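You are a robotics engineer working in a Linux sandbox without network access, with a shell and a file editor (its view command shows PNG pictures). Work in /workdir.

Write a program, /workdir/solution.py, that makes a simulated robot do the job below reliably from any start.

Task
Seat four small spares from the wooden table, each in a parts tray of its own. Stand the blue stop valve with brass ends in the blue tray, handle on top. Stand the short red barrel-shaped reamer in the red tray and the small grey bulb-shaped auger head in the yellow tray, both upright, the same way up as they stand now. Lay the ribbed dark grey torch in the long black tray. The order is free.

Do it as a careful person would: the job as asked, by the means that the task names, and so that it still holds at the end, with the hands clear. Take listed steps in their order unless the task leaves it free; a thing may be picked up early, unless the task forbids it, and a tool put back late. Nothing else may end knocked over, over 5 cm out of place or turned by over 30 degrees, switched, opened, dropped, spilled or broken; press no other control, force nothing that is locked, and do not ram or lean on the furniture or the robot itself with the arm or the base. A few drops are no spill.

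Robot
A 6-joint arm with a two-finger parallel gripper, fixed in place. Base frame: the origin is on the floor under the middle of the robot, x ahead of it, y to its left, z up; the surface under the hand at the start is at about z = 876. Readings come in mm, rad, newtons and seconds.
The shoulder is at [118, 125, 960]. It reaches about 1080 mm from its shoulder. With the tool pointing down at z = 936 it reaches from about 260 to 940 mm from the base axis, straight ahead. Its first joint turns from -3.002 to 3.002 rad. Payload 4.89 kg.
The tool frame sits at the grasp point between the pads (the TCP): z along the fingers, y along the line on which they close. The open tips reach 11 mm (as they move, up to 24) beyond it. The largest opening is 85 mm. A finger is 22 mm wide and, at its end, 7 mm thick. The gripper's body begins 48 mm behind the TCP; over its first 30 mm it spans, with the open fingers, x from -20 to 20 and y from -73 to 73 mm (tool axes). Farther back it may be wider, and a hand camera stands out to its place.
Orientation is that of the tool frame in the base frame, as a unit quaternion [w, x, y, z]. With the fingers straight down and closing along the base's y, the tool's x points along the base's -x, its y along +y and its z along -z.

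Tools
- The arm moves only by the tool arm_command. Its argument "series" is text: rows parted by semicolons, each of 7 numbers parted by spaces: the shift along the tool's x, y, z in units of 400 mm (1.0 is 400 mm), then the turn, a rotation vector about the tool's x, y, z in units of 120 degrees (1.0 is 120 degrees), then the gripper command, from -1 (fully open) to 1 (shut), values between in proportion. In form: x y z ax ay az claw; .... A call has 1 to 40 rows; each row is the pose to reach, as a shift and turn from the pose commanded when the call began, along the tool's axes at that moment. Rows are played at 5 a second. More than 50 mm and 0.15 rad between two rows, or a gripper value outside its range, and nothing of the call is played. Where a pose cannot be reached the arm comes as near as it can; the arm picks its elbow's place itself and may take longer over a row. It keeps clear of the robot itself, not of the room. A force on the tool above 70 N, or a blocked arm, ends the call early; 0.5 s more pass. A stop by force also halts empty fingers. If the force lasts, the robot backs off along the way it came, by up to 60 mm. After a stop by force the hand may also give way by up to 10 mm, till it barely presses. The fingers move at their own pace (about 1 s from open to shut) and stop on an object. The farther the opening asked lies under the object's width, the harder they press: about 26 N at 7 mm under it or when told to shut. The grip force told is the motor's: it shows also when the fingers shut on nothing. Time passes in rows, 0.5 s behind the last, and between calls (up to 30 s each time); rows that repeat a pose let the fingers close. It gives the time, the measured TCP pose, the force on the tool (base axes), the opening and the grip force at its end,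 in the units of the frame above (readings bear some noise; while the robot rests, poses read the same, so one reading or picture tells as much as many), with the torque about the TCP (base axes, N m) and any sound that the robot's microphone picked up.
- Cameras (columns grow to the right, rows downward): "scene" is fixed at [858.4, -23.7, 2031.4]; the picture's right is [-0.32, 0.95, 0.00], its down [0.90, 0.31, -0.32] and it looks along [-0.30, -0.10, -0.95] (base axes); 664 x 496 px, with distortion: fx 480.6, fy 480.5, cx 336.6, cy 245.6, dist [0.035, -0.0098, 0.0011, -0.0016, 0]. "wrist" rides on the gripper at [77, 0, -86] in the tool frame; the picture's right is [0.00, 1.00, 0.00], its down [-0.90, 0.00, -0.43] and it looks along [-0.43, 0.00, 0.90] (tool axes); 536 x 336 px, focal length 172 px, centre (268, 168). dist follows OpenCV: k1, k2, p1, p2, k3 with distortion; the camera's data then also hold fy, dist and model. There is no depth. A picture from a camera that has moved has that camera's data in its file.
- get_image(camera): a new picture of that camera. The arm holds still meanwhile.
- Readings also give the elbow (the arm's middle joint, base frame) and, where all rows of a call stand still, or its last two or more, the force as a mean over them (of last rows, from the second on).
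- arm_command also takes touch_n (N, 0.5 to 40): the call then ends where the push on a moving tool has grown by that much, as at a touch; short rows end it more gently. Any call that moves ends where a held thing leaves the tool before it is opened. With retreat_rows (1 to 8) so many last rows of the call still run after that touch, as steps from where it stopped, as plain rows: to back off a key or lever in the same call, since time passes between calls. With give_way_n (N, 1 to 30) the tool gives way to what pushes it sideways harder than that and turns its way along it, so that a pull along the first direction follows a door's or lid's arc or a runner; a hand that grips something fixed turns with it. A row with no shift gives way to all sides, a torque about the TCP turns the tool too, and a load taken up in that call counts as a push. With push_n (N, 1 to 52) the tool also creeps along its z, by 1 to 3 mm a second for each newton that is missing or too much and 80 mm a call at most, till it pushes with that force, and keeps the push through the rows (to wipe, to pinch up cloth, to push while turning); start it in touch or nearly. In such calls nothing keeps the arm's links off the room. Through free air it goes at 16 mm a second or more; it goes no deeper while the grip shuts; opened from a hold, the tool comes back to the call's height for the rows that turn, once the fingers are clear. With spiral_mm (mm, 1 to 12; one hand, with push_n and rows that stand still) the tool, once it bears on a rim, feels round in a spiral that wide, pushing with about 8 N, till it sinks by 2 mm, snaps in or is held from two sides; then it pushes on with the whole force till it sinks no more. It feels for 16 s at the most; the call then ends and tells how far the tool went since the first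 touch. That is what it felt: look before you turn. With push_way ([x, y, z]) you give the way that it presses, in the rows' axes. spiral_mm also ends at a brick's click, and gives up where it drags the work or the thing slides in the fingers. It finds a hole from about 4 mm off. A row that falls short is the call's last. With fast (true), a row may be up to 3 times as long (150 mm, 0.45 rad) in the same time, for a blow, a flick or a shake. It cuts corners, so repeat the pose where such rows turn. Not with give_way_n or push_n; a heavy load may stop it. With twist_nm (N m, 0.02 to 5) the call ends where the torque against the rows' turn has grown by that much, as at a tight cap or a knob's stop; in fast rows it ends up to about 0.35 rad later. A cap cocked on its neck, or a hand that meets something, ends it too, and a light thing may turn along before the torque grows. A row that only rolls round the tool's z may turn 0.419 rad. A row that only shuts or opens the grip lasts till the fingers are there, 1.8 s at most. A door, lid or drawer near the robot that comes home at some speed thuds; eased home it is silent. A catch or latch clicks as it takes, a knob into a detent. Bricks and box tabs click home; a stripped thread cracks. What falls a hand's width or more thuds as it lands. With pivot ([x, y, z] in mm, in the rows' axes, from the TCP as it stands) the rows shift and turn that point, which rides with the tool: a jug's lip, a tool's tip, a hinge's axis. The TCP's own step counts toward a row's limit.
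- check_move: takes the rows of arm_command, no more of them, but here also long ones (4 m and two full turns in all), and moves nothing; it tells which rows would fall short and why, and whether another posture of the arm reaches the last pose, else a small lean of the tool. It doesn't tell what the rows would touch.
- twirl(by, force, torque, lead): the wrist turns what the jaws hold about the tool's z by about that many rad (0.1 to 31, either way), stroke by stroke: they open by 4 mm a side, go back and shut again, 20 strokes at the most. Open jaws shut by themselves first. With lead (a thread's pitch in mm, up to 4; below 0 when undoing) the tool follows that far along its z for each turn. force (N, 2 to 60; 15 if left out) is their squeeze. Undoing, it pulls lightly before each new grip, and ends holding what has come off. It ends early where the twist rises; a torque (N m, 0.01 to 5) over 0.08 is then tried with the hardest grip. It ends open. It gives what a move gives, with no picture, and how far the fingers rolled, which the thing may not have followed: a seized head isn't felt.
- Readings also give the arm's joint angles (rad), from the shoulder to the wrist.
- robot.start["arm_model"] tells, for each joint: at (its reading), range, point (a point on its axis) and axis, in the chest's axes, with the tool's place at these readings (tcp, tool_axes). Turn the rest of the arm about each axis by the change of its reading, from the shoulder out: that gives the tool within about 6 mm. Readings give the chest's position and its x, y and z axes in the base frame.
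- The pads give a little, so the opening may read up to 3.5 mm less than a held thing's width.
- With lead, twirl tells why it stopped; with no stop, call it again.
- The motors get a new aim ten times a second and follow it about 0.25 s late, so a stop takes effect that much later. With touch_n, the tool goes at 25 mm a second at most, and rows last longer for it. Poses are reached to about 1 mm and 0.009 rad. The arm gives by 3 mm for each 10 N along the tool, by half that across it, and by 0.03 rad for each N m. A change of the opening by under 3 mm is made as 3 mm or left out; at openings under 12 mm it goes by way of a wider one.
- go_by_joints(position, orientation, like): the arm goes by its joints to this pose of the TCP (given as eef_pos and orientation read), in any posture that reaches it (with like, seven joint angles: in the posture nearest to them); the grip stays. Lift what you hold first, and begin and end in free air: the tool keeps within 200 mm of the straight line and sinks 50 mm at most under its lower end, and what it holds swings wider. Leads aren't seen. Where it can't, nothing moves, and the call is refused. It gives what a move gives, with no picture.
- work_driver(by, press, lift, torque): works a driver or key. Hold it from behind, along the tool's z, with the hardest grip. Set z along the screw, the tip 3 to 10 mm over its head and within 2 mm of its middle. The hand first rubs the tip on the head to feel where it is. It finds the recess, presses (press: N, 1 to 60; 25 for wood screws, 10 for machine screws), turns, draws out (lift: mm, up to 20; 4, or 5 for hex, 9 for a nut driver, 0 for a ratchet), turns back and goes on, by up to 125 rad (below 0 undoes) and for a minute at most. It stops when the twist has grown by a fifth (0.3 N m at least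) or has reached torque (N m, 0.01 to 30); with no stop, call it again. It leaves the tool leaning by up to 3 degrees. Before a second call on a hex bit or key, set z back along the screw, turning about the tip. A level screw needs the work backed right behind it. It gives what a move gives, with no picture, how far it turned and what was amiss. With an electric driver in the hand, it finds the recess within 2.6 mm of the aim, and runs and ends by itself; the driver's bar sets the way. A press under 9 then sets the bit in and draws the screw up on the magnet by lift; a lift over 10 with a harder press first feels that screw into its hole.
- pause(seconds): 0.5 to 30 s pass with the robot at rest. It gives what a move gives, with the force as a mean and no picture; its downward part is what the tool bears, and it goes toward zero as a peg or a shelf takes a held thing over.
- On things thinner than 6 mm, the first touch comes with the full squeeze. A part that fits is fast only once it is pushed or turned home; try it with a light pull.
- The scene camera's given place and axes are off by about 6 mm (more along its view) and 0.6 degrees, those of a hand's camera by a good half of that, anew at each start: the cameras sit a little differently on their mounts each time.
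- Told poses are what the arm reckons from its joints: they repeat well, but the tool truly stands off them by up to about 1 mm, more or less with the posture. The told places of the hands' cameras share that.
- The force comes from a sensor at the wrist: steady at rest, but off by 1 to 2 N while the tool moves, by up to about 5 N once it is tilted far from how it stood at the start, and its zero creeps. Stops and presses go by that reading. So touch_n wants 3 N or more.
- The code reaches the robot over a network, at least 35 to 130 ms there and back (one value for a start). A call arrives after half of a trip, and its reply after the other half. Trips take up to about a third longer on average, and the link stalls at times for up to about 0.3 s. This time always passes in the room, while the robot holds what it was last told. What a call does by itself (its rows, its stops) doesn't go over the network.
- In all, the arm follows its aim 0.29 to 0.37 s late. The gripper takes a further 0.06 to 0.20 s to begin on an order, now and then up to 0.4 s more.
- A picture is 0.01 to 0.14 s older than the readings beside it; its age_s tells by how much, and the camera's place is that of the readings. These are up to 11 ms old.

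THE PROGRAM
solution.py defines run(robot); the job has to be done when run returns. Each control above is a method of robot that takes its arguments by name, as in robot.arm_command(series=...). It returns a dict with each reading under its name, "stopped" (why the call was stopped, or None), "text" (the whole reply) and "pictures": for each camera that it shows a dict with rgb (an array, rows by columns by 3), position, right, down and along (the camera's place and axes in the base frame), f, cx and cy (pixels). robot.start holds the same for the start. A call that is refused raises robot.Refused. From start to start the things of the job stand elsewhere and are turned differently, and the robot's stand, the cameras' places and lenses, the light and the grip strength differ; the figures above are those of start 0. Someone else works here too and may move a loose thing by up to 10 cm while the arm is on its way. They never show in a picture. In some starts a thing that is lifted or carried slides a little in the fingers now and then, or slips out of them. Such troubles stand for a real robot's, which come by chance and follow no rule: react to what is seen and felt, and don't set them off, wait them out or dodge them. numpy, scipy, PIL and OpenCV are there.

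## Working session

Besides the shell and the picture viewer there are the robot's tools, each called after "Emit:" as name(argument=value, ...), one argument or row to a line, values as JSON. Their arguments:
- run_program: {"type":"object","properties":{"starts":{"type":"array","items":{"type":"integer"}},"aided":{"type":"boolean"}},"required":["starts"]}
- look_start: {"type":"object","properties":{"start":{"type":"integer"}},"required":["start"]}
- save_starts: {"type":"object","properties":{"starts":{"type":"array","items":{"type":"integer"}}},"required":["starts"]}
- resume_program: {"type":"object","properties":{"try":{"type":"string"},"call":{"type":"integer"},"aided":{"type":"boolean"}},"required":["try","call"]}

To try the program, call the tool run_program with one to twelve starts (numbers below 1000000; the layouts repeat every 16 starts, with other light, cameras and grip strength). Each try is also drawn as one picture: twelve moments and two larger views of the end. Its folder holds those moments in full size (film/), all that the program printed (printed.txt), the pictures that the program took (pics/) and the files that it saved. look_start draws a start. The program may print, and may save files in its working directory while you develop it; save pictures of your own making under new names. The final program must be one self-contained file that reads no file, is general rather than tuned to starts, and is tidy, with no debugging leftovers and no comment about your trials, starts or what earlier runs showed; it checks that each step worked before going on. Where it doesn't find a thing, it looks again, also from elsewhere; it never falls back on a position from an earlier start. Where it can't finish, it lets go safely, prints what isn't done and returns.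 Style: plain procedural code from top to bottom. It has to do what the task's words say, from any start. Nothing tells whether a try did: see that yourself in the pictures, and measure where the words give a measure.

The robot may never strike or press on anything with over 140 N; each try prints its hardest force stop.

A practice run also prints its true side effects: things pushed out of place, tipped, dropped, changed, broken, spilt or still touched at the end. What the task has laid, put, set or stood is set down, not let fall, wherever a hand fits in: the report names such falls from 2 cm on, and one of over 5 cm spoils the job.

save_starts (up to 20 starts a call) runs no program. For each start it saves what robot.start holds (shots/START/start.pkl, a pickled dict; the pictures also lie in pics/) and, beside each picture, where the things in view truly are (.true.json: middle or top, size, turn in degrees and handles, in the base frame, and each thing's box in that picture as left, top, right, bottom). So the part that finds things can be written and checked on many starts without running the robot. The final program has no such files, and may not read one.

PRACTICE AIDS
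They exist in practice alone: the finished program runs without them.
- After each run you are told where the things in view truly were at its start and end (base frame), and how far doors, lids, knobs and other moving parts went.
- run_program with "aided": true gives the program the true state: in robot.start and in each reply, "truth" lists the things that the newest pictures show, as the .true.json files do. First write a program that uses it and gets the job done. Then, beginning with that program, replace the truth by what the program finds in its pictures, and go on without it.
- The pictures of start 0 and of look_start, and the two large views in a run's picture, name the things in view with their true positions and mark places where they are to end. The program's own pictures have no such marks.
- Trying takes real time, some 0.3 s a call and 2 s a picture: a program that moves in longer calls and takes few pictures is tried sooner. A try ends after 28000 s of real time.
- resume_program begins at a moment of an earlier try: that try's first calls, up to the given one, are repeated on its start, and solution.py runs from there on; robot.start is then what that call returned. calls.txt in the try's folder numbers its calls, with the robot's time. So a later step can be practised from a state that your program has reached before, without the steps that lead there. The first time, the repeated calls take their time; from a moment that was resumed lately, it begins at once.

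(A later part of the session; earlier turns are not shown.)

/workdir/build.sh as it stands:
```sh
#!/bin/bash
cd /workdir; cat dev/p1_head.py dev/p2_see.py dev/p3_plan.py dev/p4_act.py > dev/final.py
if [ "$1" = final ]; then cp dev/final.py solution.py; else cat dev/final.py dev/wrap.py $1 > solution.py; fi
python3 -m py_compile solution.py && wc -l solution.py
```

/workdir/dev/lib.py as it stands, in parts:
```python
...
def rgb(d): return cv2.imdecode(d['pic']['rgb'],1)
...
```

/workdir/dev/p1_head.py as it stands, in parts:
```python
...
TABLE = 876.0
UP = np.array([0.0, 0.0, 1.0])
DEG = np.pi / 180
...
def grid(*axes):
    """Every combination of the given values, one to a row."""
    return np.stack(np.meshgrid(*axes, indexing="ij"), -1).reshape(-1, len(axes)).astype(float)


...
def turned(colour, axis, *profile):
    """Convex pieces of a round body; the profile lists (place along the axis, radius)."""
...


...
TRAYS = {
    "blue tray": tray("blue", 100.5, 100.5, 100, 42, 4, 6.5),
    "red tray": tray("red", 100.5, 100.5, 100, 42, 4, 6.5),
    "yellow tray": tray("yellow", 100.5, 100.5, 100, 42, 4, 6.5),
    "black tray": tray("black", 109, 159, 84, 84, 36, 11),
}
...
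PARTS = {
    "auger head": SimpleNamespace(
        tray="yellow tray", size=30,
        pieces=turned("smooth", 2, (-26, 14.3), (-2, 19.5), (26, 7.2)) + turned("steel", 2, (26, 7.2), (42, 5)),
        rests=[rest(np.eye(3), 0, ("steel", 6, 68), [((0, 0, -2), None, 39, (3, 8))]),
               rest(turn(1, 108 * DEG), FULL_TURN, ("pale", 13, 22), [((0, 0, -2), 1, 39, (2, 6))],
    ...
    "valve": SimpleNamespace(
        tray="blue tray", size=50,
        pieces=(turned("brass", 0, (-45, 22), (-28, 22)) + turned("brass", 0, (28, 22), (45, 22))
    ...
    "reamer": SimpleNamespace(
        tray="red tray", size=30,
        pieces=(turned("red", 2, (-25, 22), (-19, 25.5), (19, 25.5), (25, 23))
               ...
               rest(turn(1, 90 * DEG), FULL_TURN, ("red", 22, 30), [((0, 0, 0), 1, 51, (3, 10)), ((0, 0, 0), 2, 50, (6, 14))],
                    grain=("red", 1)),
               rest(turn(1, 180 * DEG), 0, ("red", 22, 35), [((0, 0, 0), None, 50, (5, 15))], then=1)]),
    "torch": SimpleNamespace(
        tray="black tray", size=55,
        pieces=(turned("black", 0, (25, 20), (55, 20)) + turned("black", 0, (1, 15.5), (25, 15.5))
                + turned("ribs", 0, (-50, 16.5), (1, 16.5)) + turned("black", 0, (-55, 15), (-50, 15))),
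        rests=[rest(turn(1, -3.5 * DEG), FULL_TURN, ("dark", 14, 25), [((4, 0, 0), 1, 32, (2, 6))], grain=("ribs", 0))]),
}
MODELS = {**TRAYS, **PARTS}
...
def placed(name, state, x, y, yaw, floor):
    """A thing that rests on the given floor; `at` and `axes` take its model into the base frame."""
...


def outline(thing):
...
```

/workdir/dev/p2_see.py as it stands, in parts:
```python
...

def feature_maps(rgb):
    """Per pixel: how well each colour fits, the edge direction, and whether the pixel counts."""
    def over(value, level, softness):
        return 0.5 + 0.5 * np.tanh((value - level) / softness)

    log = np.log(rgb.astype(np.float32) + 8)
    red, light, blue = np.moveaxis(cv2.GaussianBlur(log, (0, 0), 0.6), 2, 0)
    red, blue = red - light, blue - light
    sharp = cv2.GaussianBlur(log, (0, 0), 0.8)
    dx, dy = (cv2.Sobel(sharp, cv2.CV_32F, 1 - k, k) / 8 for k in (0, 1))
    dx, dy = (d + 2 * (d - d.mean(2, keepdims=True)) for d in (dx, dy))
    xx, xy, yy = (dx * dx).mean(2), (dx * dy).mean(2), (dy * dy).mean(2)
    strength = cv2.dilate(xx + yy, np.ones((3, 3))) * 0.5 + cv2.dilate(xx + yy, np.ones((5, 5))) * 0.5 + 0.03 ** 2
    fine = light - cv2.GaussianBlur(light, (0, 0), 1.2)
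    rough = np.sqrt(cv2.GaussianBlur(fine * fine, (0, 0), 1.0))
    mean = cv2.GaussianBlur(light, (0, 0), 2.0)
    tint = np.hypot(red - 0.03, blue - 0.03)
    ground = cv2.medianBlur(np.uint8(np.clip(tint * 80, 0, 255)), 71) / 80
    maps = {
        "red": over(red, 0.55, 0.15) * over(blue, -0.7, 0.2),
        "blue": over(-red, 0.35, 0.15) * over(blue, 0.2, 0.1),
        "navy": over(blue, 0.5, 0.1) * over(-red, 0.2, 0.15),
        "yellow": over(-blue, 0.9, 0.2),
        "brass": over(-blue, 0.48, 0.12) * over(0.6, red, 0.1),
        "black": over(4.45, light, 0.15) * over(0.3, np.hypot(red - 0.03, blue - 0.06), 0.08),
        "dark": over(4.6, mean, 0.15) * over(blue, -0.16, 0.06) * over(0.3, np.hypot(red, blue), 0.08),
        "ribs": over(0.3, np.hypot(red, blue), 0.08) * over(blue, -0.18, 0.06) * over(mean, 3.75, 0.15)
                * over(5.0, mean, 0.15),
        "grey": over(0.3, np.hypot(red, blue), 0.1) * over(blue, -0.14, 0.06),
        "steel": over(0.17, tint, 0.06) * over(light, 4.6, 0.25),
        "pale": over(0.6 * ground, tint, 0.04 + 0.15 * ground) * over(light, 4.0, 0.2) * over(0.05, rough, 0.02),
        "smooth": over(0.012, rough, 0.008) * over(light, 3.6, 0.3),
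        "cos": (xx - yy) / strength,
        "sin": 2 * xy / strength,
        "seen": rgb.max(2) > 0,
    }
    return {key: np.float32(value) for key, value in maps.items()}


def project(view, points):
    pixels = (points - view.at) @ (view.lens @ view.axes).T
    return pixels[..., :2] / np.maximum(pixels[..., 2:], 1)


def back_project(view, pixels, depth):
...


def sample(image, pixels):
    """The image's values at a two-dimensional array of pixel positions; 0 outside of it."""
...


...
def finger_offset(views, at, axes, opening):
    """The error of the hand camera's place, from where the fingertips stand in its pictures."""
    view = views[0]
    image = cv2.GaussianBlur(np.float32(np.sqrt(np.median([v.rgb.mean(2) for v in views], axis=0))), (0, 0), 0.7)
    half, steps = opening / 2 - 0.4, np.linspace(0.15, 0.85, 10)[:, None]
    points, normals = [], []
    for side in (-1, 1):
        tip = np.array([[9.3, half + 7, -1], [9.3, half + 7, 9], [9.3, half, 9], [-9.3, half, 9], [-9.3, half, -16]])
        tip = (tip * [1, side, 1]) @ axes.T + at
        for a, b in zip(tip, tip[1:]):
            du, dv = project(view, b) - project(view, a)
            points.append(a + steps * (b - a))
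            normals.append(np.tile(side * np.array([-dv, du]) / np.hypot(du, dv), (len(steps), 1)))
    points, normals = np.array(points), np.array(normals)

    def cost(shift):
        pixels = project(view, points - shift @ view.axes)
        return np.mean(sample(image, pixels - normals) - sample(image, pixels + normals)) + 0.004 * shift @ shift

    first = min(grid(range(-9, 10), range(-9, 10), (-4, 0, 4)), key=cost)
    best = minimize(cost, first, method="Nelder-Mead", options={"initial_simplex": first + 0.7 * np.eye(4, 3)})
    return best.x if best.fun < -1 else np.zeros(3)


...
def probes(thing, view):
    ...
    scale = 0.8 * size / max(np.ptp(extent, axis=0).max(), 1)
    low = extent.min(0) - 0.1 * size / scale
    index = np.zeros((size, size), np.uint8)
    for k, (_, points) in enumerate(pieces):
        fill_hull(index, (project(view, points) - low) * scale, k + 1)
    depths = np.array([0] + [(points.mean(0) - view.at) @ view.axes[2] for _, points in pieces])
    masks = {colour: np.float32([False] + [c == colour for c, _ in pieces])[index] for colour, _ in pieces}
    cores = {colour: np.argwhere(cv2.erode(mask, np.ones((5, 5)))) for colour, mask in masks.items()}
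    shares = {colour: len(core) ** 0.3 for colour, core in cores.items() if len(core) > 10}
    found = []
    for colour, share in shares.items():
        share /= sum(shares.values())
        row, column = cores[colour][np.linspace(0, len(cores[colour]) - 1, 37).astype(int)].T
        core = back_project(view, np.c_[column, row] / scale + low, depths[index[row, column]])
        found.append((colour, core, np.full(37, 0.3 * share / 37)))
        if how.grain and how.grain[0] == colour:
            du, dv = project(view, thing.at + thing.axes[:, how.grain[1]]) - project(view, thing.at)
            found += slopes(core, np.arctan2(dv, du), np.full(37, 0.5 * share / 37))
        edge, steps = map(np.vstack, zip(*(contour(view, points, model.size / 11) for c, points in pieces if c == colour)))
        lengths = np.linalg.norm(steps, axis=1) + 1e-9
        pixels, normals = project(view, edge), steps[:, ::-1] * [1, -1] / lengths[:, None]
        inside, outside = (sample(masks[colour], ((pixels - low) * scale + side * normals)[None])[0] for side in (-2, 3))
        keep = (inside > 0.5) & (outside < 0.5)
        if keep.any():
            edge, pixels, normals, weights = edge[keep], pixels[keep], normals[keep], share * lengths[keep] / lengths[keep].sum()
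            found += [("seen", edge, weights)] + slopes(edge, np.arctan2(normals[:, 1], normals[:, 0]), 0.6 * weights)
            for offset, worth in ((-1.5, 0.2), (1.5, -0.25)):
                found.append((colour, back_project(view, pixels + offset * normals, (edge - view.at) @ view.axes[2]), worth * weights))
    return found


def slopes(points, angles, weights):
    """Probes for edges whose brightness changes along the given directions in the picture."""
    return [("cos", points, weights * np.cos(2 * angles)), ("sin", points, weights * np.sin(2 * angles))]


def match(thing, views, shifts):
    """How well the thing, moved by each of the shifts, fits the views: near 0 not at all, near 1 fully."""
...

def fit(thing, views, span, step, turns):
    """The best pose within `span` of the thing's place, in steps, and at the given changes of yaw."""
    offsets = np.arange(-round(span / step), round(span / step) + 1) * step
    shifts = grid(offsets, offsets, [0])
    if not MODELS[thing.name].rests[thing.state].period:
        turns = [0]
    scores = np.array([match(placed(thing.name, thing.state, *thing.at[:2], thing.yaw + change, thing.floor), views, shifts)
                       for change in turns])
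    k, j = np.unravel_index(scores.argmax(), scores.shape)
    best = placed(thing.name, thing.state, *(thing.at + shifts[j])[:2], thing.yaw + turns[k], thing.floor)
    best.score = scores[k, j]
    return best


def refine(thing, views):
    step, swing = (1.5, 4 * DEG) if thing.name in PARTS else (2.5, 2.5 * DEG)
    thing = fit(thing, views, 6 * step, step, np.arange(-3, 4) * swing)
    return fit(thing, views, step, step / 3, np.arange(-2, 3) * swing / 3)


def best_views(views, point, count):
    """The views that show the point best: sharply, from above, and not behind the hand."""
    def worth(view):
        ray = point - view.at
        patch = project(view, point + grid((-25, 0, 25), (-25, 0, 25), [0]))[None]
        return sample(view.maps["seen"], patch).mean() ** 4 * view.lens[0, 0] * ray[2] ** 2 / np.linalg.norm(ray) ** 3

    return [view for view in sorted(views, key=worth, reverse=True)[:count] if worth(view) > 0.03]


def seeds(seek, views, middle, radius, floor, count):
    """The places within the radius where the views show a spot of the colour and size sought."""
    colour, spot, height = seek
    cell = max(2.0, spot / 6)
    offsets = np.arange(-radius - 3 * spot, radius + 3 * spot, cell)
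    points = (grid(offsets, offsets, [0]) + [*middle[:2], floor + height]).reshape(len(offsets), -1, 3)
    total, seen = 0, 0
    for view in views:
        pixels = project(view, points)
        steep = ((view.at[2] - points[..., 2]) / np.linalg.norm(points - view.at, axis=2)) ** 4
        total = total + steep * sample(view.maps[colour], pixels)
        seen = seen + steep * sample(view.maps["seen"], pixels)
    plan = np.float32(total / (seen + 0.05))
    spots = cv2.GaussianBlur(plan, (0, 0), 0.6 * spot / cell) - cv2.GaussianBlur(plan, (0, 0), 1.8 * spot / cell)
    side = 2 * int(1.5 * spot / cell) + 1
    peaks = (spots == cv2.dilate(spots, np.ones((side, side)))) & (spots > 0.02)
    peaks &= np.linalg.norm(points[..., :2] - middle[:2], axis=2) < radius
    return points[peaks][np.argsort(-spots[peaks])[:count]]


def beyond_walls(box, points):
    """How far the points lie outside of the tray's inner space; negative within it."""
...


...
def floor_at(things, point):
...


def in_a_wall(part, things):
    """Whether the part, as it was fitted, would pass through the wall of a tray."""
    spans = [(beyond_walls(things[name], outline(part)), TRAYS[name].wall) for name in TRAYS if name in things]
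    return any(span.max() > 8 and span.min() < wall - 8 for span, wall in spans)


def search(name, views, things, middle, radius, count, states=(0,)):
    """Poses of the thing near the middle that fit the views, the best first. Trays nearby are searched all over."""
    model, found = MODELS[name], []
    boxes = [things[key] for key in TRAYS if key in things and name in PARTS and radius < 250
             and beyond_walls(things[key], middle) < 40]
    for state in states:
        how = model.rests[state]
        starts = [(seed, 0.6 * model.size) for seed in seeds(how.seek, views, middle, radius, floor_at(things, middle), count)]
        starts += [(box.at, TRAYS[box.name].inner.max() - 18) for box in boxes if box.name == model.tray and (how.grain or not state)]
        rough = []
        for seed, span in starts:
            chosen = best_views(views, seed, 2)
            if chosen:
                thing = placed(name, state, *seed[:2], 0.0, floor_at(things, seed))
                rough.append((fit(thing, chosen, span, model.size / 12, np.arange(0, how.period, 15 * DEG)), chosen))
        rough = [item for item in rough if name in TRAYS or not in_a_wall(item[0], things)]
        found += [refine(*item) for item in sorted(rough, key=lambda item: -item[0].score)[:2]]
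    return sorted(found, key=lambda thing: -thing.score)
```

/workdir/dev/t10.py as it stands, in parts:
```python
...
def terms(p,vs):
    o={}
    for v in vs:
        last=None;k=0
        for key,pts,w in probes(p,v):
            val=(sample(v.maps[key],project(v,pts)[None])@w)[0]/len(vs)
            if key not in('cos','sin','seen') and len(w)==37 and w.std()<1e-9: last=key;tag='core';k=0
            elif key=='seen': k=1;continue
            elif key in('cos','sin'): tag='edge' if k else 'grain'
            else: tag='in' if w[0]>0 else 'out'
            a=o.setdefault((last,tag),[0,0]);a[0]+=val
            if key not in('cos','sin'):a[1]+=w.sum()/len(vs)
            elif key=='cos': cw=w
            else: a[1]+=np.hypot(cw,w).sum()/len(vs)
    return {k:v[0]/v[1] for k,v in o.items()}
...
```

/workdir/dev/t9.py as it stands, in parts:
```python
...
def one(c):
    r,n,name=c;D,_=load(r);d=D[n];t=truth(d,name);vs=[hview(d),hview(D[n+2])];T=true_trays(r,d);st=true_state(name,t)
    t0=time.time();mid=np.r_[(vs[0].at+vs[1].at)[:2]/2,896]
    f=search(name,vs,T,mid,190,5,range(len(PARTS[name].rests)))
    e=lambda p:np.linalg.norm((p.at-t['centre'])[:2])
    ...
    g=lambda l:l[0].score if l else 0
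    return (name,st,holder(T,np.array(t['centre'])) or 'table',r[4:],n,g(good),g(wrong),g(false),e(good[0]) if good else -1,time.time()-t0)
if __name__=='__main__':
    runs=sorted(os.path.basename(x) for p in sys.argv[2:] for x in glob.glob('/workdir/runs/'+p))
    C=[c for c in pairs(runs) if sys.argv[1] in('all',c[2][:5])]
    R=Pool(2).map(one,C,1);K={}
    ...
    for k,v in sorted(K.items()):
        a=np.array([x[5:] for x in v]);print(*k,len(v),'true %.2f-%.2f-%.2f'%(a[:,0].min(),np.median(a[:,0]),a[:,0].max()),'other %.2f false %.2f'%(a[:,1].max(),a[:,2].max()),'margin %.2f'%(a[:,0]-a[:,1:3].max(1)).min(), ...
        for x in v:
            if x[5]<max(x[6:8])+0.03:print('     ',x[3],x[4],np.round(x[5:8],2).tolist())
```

View /workdir/dev/o.png

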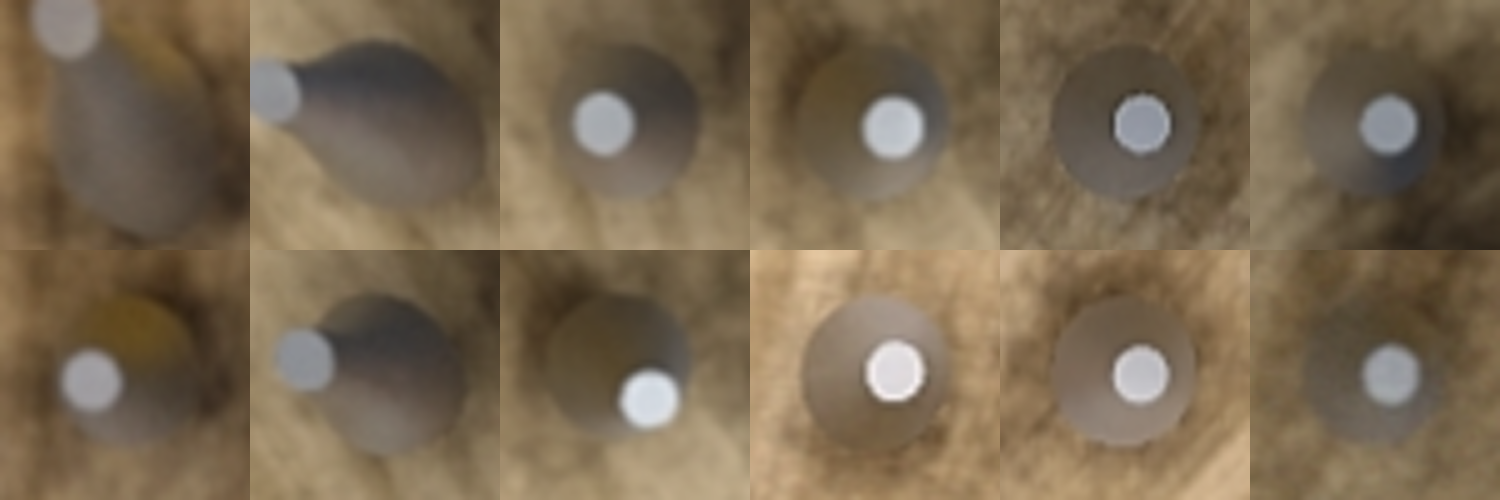

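```bash
cd /workdir && python3 - <<'E'
s=open('dev/p1_head.py').read()
s=s.replace('''turned("smooth", 2, (-26, 14.3), (-2, 19.5), (26, 7.2)) + turned("steel", 2, (26, 7.2), (42, 5)),''','''turned("smooth", 2, (-26, 14.3), (-2, 19.5), (26, 7.2), (42, 5.5)) + turned("steel", 2, (42, 5.9), (42.1, 5.9)),''')
s=s.replace('grain=("red", 1))','grain=("red", 1, 0.012))').replace('grain=("ribs", 0))','grain=("ribs", 0, 0.05))')
s=s.replace('grain=("red", 1, 0.012))','grain=("red", 1))').replace('grain=("ribs", 0, 0.05))','grain=("ribs", 0))')
open('dev/p1_head.py','w').write(s)
s=open('dev/p2_see.py').read()
a=s.index('def feature_maps(');b=s.index('def project(')
s=s[:a]+'''def over(value, level, softness):
    return 0.5 + 0.5 * np.tanh((value - level) / softness)


def blurred(image, sigma):
    return cv2.GaussianBlur(image, (0, 0), sigma)


def slope_maps(kind, dx, dy, total):
    """The direction of the slopes as the cosine and sine of twice its angle, weighed against the `total` of their energy."""
    xx, xy, yy = (np.atleast_3d(product).mean(2) for product in (dx * dx, dx * dy, dy * dy))
    energy = total(xx + yy)
    return {kind + " cos": (xx - yy) / energy, kind + " sin": 2 * xy / energy}


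def feature_maps(rgb):
    """Per pixel: how well each colour fits, the direction of edges and of stripes, and whether the pixel counts."""
    log = np.log(rgb.astype(np.float32) + 8)
    red, light, blue = np.moveaxis(blurred(log, 0.6), 2, 0)
    red, blue = red - light, blue - light
    tint = np.hypot(red - 0.03, blue - 0.03)
    ground = cv2.medianBlur(np.uint8(np.clip(tint * 80, 0, 255)), 71) / 80
    rough = np.sqrt(blurred((light - blurred(light, 1.2)) ** 2, 1.0))
    mean = blurred(light, 2.0)
    maps = {
        "red": over(red, 0.55, 0.15) * over(blue, -0.7, 0.2),
        "blue": over(-red, 0.35, 0.15) * over(blue, 0.2, 0.1),
        "navy": over(blue, 0.5, 0.1) * over(-red, 0.2, 0.15),
        "yellow": over(-blue, 0.9, 0.2),
        "brass": over(-blue, 0.48, 0.12) * over(0.6, red, 0.1),
        "black": over(4.45, light, 0.15) * over(0.3, tint, 0.08),
        "dark": over(4.6, mean, 0.15) * over(blue, -0.16, 0.06) * over(0.3, tint, 0.08),
        "ribs": over(0.3, tint, 0.08) * over(blue, -0.18, 0.06) * over(mean, 3.75, 0.15) * over(5.0, mean, 0.15),
        "grey": over(0.3, tint, 0.1) * over(blue, -0.14, 0.06),
        "steel": over(0.17, tint, 0.06) * over(light, 4.6, 0.25) * over(light - blurred(light, 7), 0.05, 0.08),
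        "pale": over(0.6 * ground, tint, 0.04 + 0.15 * ground) * over(light, 4.0, 0.2) * over(0.05, rough, 0.02),
        "smooth": over(0.014, rough, 0.008) * over(light, 3.6, 0.3),
        "seen": rgb.max(2) > 0,
    }
    dx, dy = (cv2.Sobel(blurred(log, 0.8), cv2.CV_32F, 1 - k, k) / 8 for k in (0, 1))
    dx, dy = (d + 2 * (d - d.mean(2, keepdims=True)) for d in (dx, dy))
    maps |= slope_maps("edge", dx, dy, lambda e: (cv2.dilate(e, np.ones((3, 3))) + cv2.dilate(e, np.ones((5, 5)))) / 2 + 0.03 ** 2)
    fine = log[..., 0] - blurred(log[..., 0], 1.2)
    dx, dy = (cv2.Scharr(fine, cv2.CV_32F, 1 - k, k) / 32 for k in (0, 1))
    least = np.where(maps["red"] > 0.5, 0.004, 0.02)
    maps |= slope_maps("grain", dx, dy, lambda e: blurred(e, 2.5) + least ** 2)
    for key in ("grain cos", "grain sin"):
        maps[key] = blurred(np.clip(maps[key], -1.5, 1.5), 1.5)
    return {key: np.float32(value) for key, value in maps.items()}


'''+s[b:]
s=s.replace('cv2.GaussianBlur(plan, (0, 0), 0.6 * spot / cell) - cv2.GaussianBlur(plan, (0, 0), 1.8 * spot / cell)','blurred(plan, 0.6 * spot / cell) - blurred(plan, 1.8 * spot / cell)')
s=s.replace('cv2.GaussianBlur(np.float32(np.sqrt(np.median([v.rgb.mean(2) for v in views], axis=0))), (0, 0), 0.7)','blurred(np.float32(np.sqrt(np.median([v.rgb.mean(2) for v in views], axis=0))), 0.7)')
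s=s.replace('slopes(core,','slopes("grain", core,').replace('slopes(edge,','slopes("edge", edge,').replace('def slopes(points','def slopes(kind, points').replace('[("cos", points, weights * np.cos(2 * angles)), ("sin", points','[(kind + " cos", points, weights * np.cos(2 * angles)), (kind + " sin", points')
s=s.replace('len(core) ** 0.3','len(core) ** 0.15')
a=s.index('def fit(');b=s.index('def refine(')
s=s[:a]+'''def fit(thing, views, span, step, turns, boxes=()):
    """The best pose within `span` of the thing's place and at the given changes of yaw, clear of the boxes' walls."""
    offsets = np.arange(-round(span / step), round(span / step) + 1) * step
    best = placed(thing.name, thing.state, *thing.at[:2], thing.yaw, thing.floor)
    for change in turns if MODELS[thing.name].rests[thing.state].period else [0]:
        trial = placed(thing.name, thing.state, *thing.at[:2], thing.yaw + change, thing.floor)
        shifts = grid(offsets, offsets, [0])
        for box in boxes:
            beyond = beyond_walls(box, outline(trial)[::3] + shifts[:, None])
            within = beyond_walls(box, thing.at) < 2
            shifts = shifts[beyond.max(1) < 7 if within else beyond.min(1) > TRAYS[box.name].wall - 7]
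        scores = match(trial, views, shifts) if len(shifts) else [0]
        if max(scores) > best.score:
            best = placed(thing.name, thing.state, *(thing.at + shifts[np.argmax(scores)])[:2], trial.yaw, thing.floor)
            best.score = max(scores)
    return best


'''+s[b:]
a=s.index('def best_views(');b=s.index('def seeds(')
s=s[:a]+'''def best_views(views, point, boxes):
    """The two views that show the point best: sharply, from above, and not behind the hand or a wall."""
    def worth(view):
        ray = point - view.at
        sight = view.at + np.linspace(0, 1, 100)[:, None] * ray
        for box in boxes:
            if len(set(beyond_walls(box, sight[sight[:, 2] < TABLE + 0.8 * TRAYS[box.name].height]) < 3)) > 1:
                return 0
        patch = project(view, point + grid((-25, 0, 25), (-25, 0, 25), [0]))[None]
        return sample(view.maps["seen"], patch).mean() ** 4 * view.lens[0, 0] * ray[2] ** 2 / np.linalg.norm(ray) ** 3

    return [view for view in sorted(views, key=worth, reverse=True)[:2] if worth(view) > 0.03]


'''+s[b:]
a=s.index('def in_a_wall(')
s=s[:a]+'''def search(name, views, things, middle, radius, count, states=(0,)):
    """Poses of the thing near the middle that fit the views, the best first. A part's own tray is searched all over."""
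    model, found = MODELS[name], []
    for state in states:
        how = model.rests[state]
        starts = [(seed, 0.7 * model.size) for seed in seeds(how.seek, views, middle, radius, floor_at(things, middle), count)]
        own = things.get(model.tray) if name in PARTS else None
        if own and radius < 250 and beyond_walls(own, middle) < 40 and (how.grain or name == "reamer"):
            starts.append((own.at + 30 * UP, TRAYS[own.name].inner.max()))
        rough = []
        for seed, span in starts:
            boxes = [things[key] for key in TRAYS if key in things and beyond_walls(things[key], seed) < 150]
            chosen = best_views(views, seed, boxes)
            if chosen:
                thing = placed(name, state, *seed[:2], 0.0, floor_at(things, seed))
                rough.append((fit(thing, chosen, span, model.size / 12, np.arange(0, how.period, 15 * DEG), boxes), chosen))
        found += [refine(*item) for item in sorted(rough, key=lambda item: -item[0].score)[:2] if item[0].score > 0.2]
    return sorted(found, key=lambda thing: -thing.score)

'''
open('dev/p2_see.py','w').write(s)
s=open('dev/t10.py').read()
s=s.replace("val=(sample","key0=key;val=(sample").replace("            if key not in('cos','sin','seen') and len","            key=key.split()[-1]\n            if key not in('cos','sin','seen') and len")
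open('dev/t10.py','w').write(s)
E
./build.sh;  OMP_NUM_THREADS=1 python3 dev/t10.py all
```

```text
1057 solution.py
auger head 0 table 14 0.57-0.63 smooth.core 0.50 smooth.edge 0.47 smooth.in 0.42 smooth.out 0.23 steel.core 0.91 steel.edge 0.68 steel.in 0.91 steel.out 0.07
auger head 0 yellow tray 3 0.52-0.56 smooth.core 0.48 smooth.edge 0.43 smooth.in 0.41 smooth.out 0.45 steel.core 0.87 steel.edge 0.58 steel.in 0.91 steel.out 0.00
auger head 1 table 8 0.48-0.63 pale.core 0.70 pale.edge 0.51 pale.in 0.44 pale.out 0.04
auger head 1 yellow tray 6 0.55-0.62 pale.core 0.70 pale.edge 0.55 pale.in 0.45 pale.out 0.04
reamer 0 red tray 15 0.59-0.64 red.core 0.97 red.edge 0.34 red.in 0.93 red.out 0.94 grey.core 0.82 grey.edge 0.64 grey.in 0.67 grey.out 0.00
reamer 0 table 13 0.77-0.86 red.core 0.97 red.edge 0.64 red.in 0.96 red.out 0.26 grey.core 0.92 grey.edge 0.74 grey.in 0.83 grey.out 0.00
reamer 1 red tray 9 0.63-0.65 red.core 0.99 red.grain 0.29 red.edge 0.44 red.in 0.99 red.out 1.00
reamer 1 table 2 0.79-0.79 red.core 1.00 red.grain 0.34 red.edge 0.46 red.in 1.00 red.out 0.60
torch 0 black tray 19 0.51-0.56 black.core 0.91 black.edge 0.32 black.in 0.93 black.out 0.86 ribs.core 0.80 ribs.grain 0.66 ribs.edge 0.16 ribs.in 0.56 ribs.out 0.49
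torch 0 table 17 0.64-0.76 black.core 0.92 black.edge 0.54 black.in 0.77 black.out 0.25 ribs.core 0.81 ribs.grain 0.79 ribs.edge 0.24 ribs.in 0.52 ribs.out 0.20
valve 0 blue tray 4 0.44-0.50 brass.core 0.70 brass.edge 0.39 brass.in 0.21 brass.out 0.00 navy.core 0.83 navy.edge 0.30 navy.in 0.69 navy.out 0.37
valve 0 table 18 0.57-0.61 brass.core 0.92 brass.edge 0.45 brass.in 0.78 brass.out 0.15 navy.core 0.84 navy.edge 0.47 navy.in 0.46 navy.out 0.15
valve 1 blue tray 4 0.53-0.54 brass.core 0.73 brass.edge 0.46 brass.in 0.25 brass.out 0.00 navy.core 0.94 navy.edge 0.38 navy.in 0.84 navy.out 0.53
valve 1 table 2 0.64-0.64 brass.core 0.93 brass.edge 0.43 brass.in 0.67 brass.out 0.16 navy.core 0.90 navy.edge 0.49 navy.in 0.65 navy.out 0.21
valve 2 table 1 0.63-0.63 navy.core 0.81 navy.edge 0.50 navy.in 0.48 navy.out 0.07 brass.core 0.92 brass.edge 0.38 brass.in 0.70 brass.out 0.06
valve 3 table 2 0.57-0.59 brass.core 0.84 brass.edge 0.47 brass.in 0.71 brass.out 0.25 navy.core 0.75 navy.edge 0.48 navy.in 0.44 navy.out 0.19
```

```bash
cd /workdir && python3 - <<'E'
s=open('dev/p1_head.py').read()
s=s.replace('tray="yellow tray", size=30,','tray="yellow tray", size=30, blends_in=False,').replace('tray="blue tray", size=50,','tray="blue tray", size=50, blends_in=True,').replace('tray="red tray", size=30,','tray="red tray", size=30, blends_in=True,').replace('tray="black tray", size=55,','tray="black tray", size=55, blends_in=True,')
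open('dev/p1_head.py','w').write(s)
s=open('dev/p2_see.py').read()
s=s.replace('''things.get(model.tray) if name in PARTS else None''','''things.get(model.tray) if name in PARTS and model.blends_in else None''').replace(''' and (how.grain or name == "reamer"):''',':')
open('dev/p2_see.py','w').write(s)
E
./build.sh; time OMP_NUM_THREADS=1 python3 dev/t9.py all '006*' '007*' '008*'
```

```text
1057 solution.py
auger head 0 table 14 true 0.58-0.62-0.68 other 0.41 false 0.43 margin 0.17 err 3.7 t 2.0
auger head 0 yellow tray 3 true 0.51-0.57-0.59 other 0.26 false 0.32 margin 0.25 err 3.2 t 1.9
auger head 1 table 8 true 0.49-0.63-0.68 other 0.37 false 0.42 margin 0.17 err 8.0 t 1.9
auger head 1 yellow tray 6 true 0.56-0.63-0.65 other 0.36 false 0.40 margin 0.16 err 11.5 t 1.8
reamer 0 red tray 15 true 0.59-0.65-0.68 other 0.43 false 0.78 margin -0.14 err 3.2 t 7.0
      start5 166 [0.63, 0.0, 0.78]
      start5 170 [0.59, 0.0, 0.57]
reamer 0 table 13 true 0.00-0.87-0.90 other 0.74 false 0.50 margin -0.45 err 3.6 t 1.7
      start10 75 [0.0, 0.0, 0.45]
reamer 1 red tray 9 true 0.00-0.66-0.70 other 0.41 false 0.69 margin -0.64 err 4.2 t 7.6
      start6 95 [0.0, 0.41, 0.64]
      start7 120 [0.61, 0.4, 0.67]
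      start8 92 [0.66, 0.38, 0.66]
      start8 96 [0.66, 0.23, 0.69]
reamer 1 table 2 true 0.74-0.75-0.75 other 0.48 false 0.55 margin 0.19 err 0.6 t 7.7
torch 0 black tray 19 true 0.00-0.56-0.62 other 0.00 false 0.58 margin -0.58 err 5.4 t 3.0
      start5 76 [0.0, 0.0, 0.58]
      start10 116 [0.0, 0.0, 0.45]
torch 0 table 17 true 0.64-0.77-0.83 other 0.00 false 0.37 margin 0.27 err 3.9 t 2.4
valve 0 blue tray 4 true 0.44-0.51-0.59 other 0.43 false 0.27 margin 0.05 err 3.0 t 13.3
valve 0 table 18 true 0.57-0.62-0.73 other 0.51 false 0.27 margin 0.12 err 4.3 t 6.4
valve 1 blue tray 4 true 0.53-0.54-0.61 other 0.54 false 0.22 margin 0.03 err 8.7 t 11.0
      start10 71 [0.53, 0.5, 0.22]
valve 1 table 2 true 0.64-0.64-0.64 other 0.56 false 0.26 margin 0.08 err 8.2 t 11.7
valve 2 table 1 true 0.63-0.63-0.63 other 0.54 false 0.22 margin 0.09 err 12.3 t 8.2
valve 3 table 2 true 0.57-0.59-0.60 other 0.45 false 0.26 margin 0.15 err 9.6 t 5.8
real	5m19.760s
user	10m27.693s
sys	0m4.535s
```

```bash
cd /workdir && python3 - <<'E'
s=open('dev/p2_see.py').read()
a=s.index('def best_views(');b=s.index('def seeds(')
s=s[:a]+'''def best_views(views, point):
    """The two views that show the point best: sharply, from above, and not behind the hand."""
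    def worth(view):
        ray = point - view.at
        patch = project(view, point + grid((-25, 0, 25), (-25, 0, 25), [0]))[None]
        return sample(view.maps["seen"], patch).mean() ** 2 * view.lens[0, 0] * ray[2] ** 2 / np.linalg.norm(ray) ** 3

    return [view for view in sorted(views, key=worth, reverse=True)[:2] if worth(view) > 0.03]


'''+s[b:]
s=s.replace('best_views(views, seed, boxes)','best_views(views, seed)')
s=s.replace('''def search(name''','''def without_rims(view, things):
    """The view with the rims of the trays blanked out, as their lines can pass for ribs."""
    rows, columns = view.rgb.shape[:2]
    rays = back_project(view, grid(range(rows), range(columns))[:, ::-1], np.ones(rows * columns)) - view.at
    clear = np.ones(len(rays), bool)
    for box in (things[name] for name in TRAYS if name in things):
        camera, directions = (view.at - box.at) @ box.axes, rays @ box.axes
        for _, wall in TRAYS[box.name].pieces[1:]:
            (left, near, _), (right, far, top) = wall.min(0) - [5, 5, 0], wall.max(0) + [5, 5, 0]
            x, y = (camera[k] + directions[:, k] * (top - camera[2]) / directions[:, 2] for k in (0, 1))
            clear &= (x < left) | (x > right) | (y < near) | (y > far)
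    return blanked(view, clear.reshape(rows, columns))


def search(name''')
s=s.replace('''def project(view''','''def blanked(view, clear):
    return SimpleNamespace(**{**vars(view), "maps": {key: image * clear for key, image in view.maps.items()}})


def project(view''')
open('dev/p2_see.py','w').write(s)
s=open('dev/t9.py').read()
s=s.replace("t0=time.time();","t0=time.time();vs=[without_rims(v,T) for v in vs];")
s=s.replace("time.time()-t0)","time.time()-t0,false[0] if false else None)").replace("x[5:] for","x[5:10] for").replace("np.round(x[5:8],2).tolist())","np.round(x[5:8],2).tolist(),x[10] and (x[10].state,x[10].at))").replace("sys.argv[1] in('all',c[2][:5])","sys.argv[1]=='all' or c[2][:5] in sys.argv[1]")
open('dev/t9.py','w').write(s)
E
./build.sh; time OMP_NUM_THREADS=1 python3 dev/t9.py reame,torch '006*' '007*' '008*'
```

```text
1071 solution.py
reamer 0 red tray 15 true 0.59-0.65-0.68 other 0.40 false 0.57 margin 0.06 err 3.2 t 7.4
reamer 0 table 13 true 0.00-0.87-0.90 other 0.74 false 0.50 margin -0.45 err 3.6 t 1.8
      start10 75 [0.0, 0.0, 0.45] (1, array([765.3, 197.6, 901.5]))
reamer 1 red tray 9 true 0.00-0.70-0.77 other 0.50 false 0.54 margin -0.48 err 4.2 t 7.7
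      start6 95 [0.0, 0.41, 0.48] (1, array([353. , 164. , 905.5]))
reamer 1 table 2 true 0.76-0.80-0.84 other 0.54 false 0.51 margin 0.28 err 0.6 t 8.8
torch 0 black tray 19 true 0.00-0.56-0.62 other 0.00 false 0.58 margin -0.58 err 5.2 t 3.1
      start5 76 [0.0, 0.0, 0.58] (0, array([ 461. , -365.5,  931.5]))
      start10 116 [0.0, 0.0, 0.44] (0, array([ 489.6, -391.2,  931.5]))
      start10 120 [0.0, 0.0, 0.52] (0, array([ 490.6, -386.3,  931.5]))
      start6 120 [0.56, 0.0, 0.54] (0, array([ 503.2, -404.1,  931.5]))
torch 0 table 17 true 0.64-0.77-0.83 other 0.00 false 0.38 margin 0.27 err 3.9 t 2.4
real	2m45.768s
user	5m22.900s
sys	0m3.867s
```

```bash
cd /workdir && python3 - <<'E'
s=open('dev/p2_see.py').read()
s=s.replace('''        "dark":''','''        "matt": over(4.45, light, 0.15) * over(0.3, tint, 0.08) * over(usual(light, 40) - light, 0.2, 0.12),
        "dark":''').replace("ground = cv2.medianBlur(np.uint8(np.clip(tint * 80, 0, 255)), 71) / 80","ground = usual(tint, 80)")
s=s.replace('''def slope_maps(''','''def usual(image, steps):
    """The median over each pixel's wider surroundings, to so many steps for a unit."""
    return cv2.medianBlur(np.uint8(np.clip(image * steps, 0, 255)), 71) / steps


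def slope_maps(''')
s=s.replace('''            if chosen:
                thing = placed(name, state, *seed[:2], 0.0, floor_at(things, seed))
                rough.append((fit(thing, chosen, span, model.size / 12, np.arange(0, how.period, 15 * DEG), boxes), chosen))
''','''            for yaw in np.arange(0, how.period or 1, np.pi) if chosen else ():
                thing = placed(name, state, *seed[:2], yaw, floor_at(things, seed))
                rough.append((fit(thing, chosen, span, model.size / 12, np.arange(12) * 15 * DEG, boxes), chosen))
''').replace("[:2] if item[0].score > 0.2]","[:3] if item[0].score > 0.25]")
open('dev/p2_see.py','w').write(s)
s=open('dev/p1_head.py').read()
s=s.replace('turned("black"','turned("matt"')
open('dev/p1_head.py','w').write(s)
E
./build.sh; OMP_NUM_THREADS=1 python3 dev/t10.py torch; time OMP_NUM_THREADS=1 python3 dev/t9.py torch '006*' '007*' '008*'
```

```text
1077 solution.py
torch 0 black tray 19 0.43-0.52 matt.core 0.45 matt.edge 0.33 matt.in 0.61 matt.out 0.34 ribs.core 0.79 ribs.grain 0.66 ribs.edge 0.16 ribs.in 0.56 ribs.out 0.49
torch 0 table 17 0.62-0.76 matt.core 0.79 matt.edge 0.54 matt.in 0.71 matt.out 0.11 ribs.core 0.81 ribs.grain 0.79 ribs.edge 0.23 ribs.in 0.52 ribs.out 0.20
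torch 0 black tray 19 true 0.49-0.52-0.57 other 0.00 false 0.47 margin 0.05 err 5.5 t 3.0
torch 0 table 17 true 0.62-0.76-0.82 other 0.00 false 0.48 margin 0.28 err 3.9 t 2.4
real	0m51.452s
user	1m40.671s
sys	0m0.600s
```

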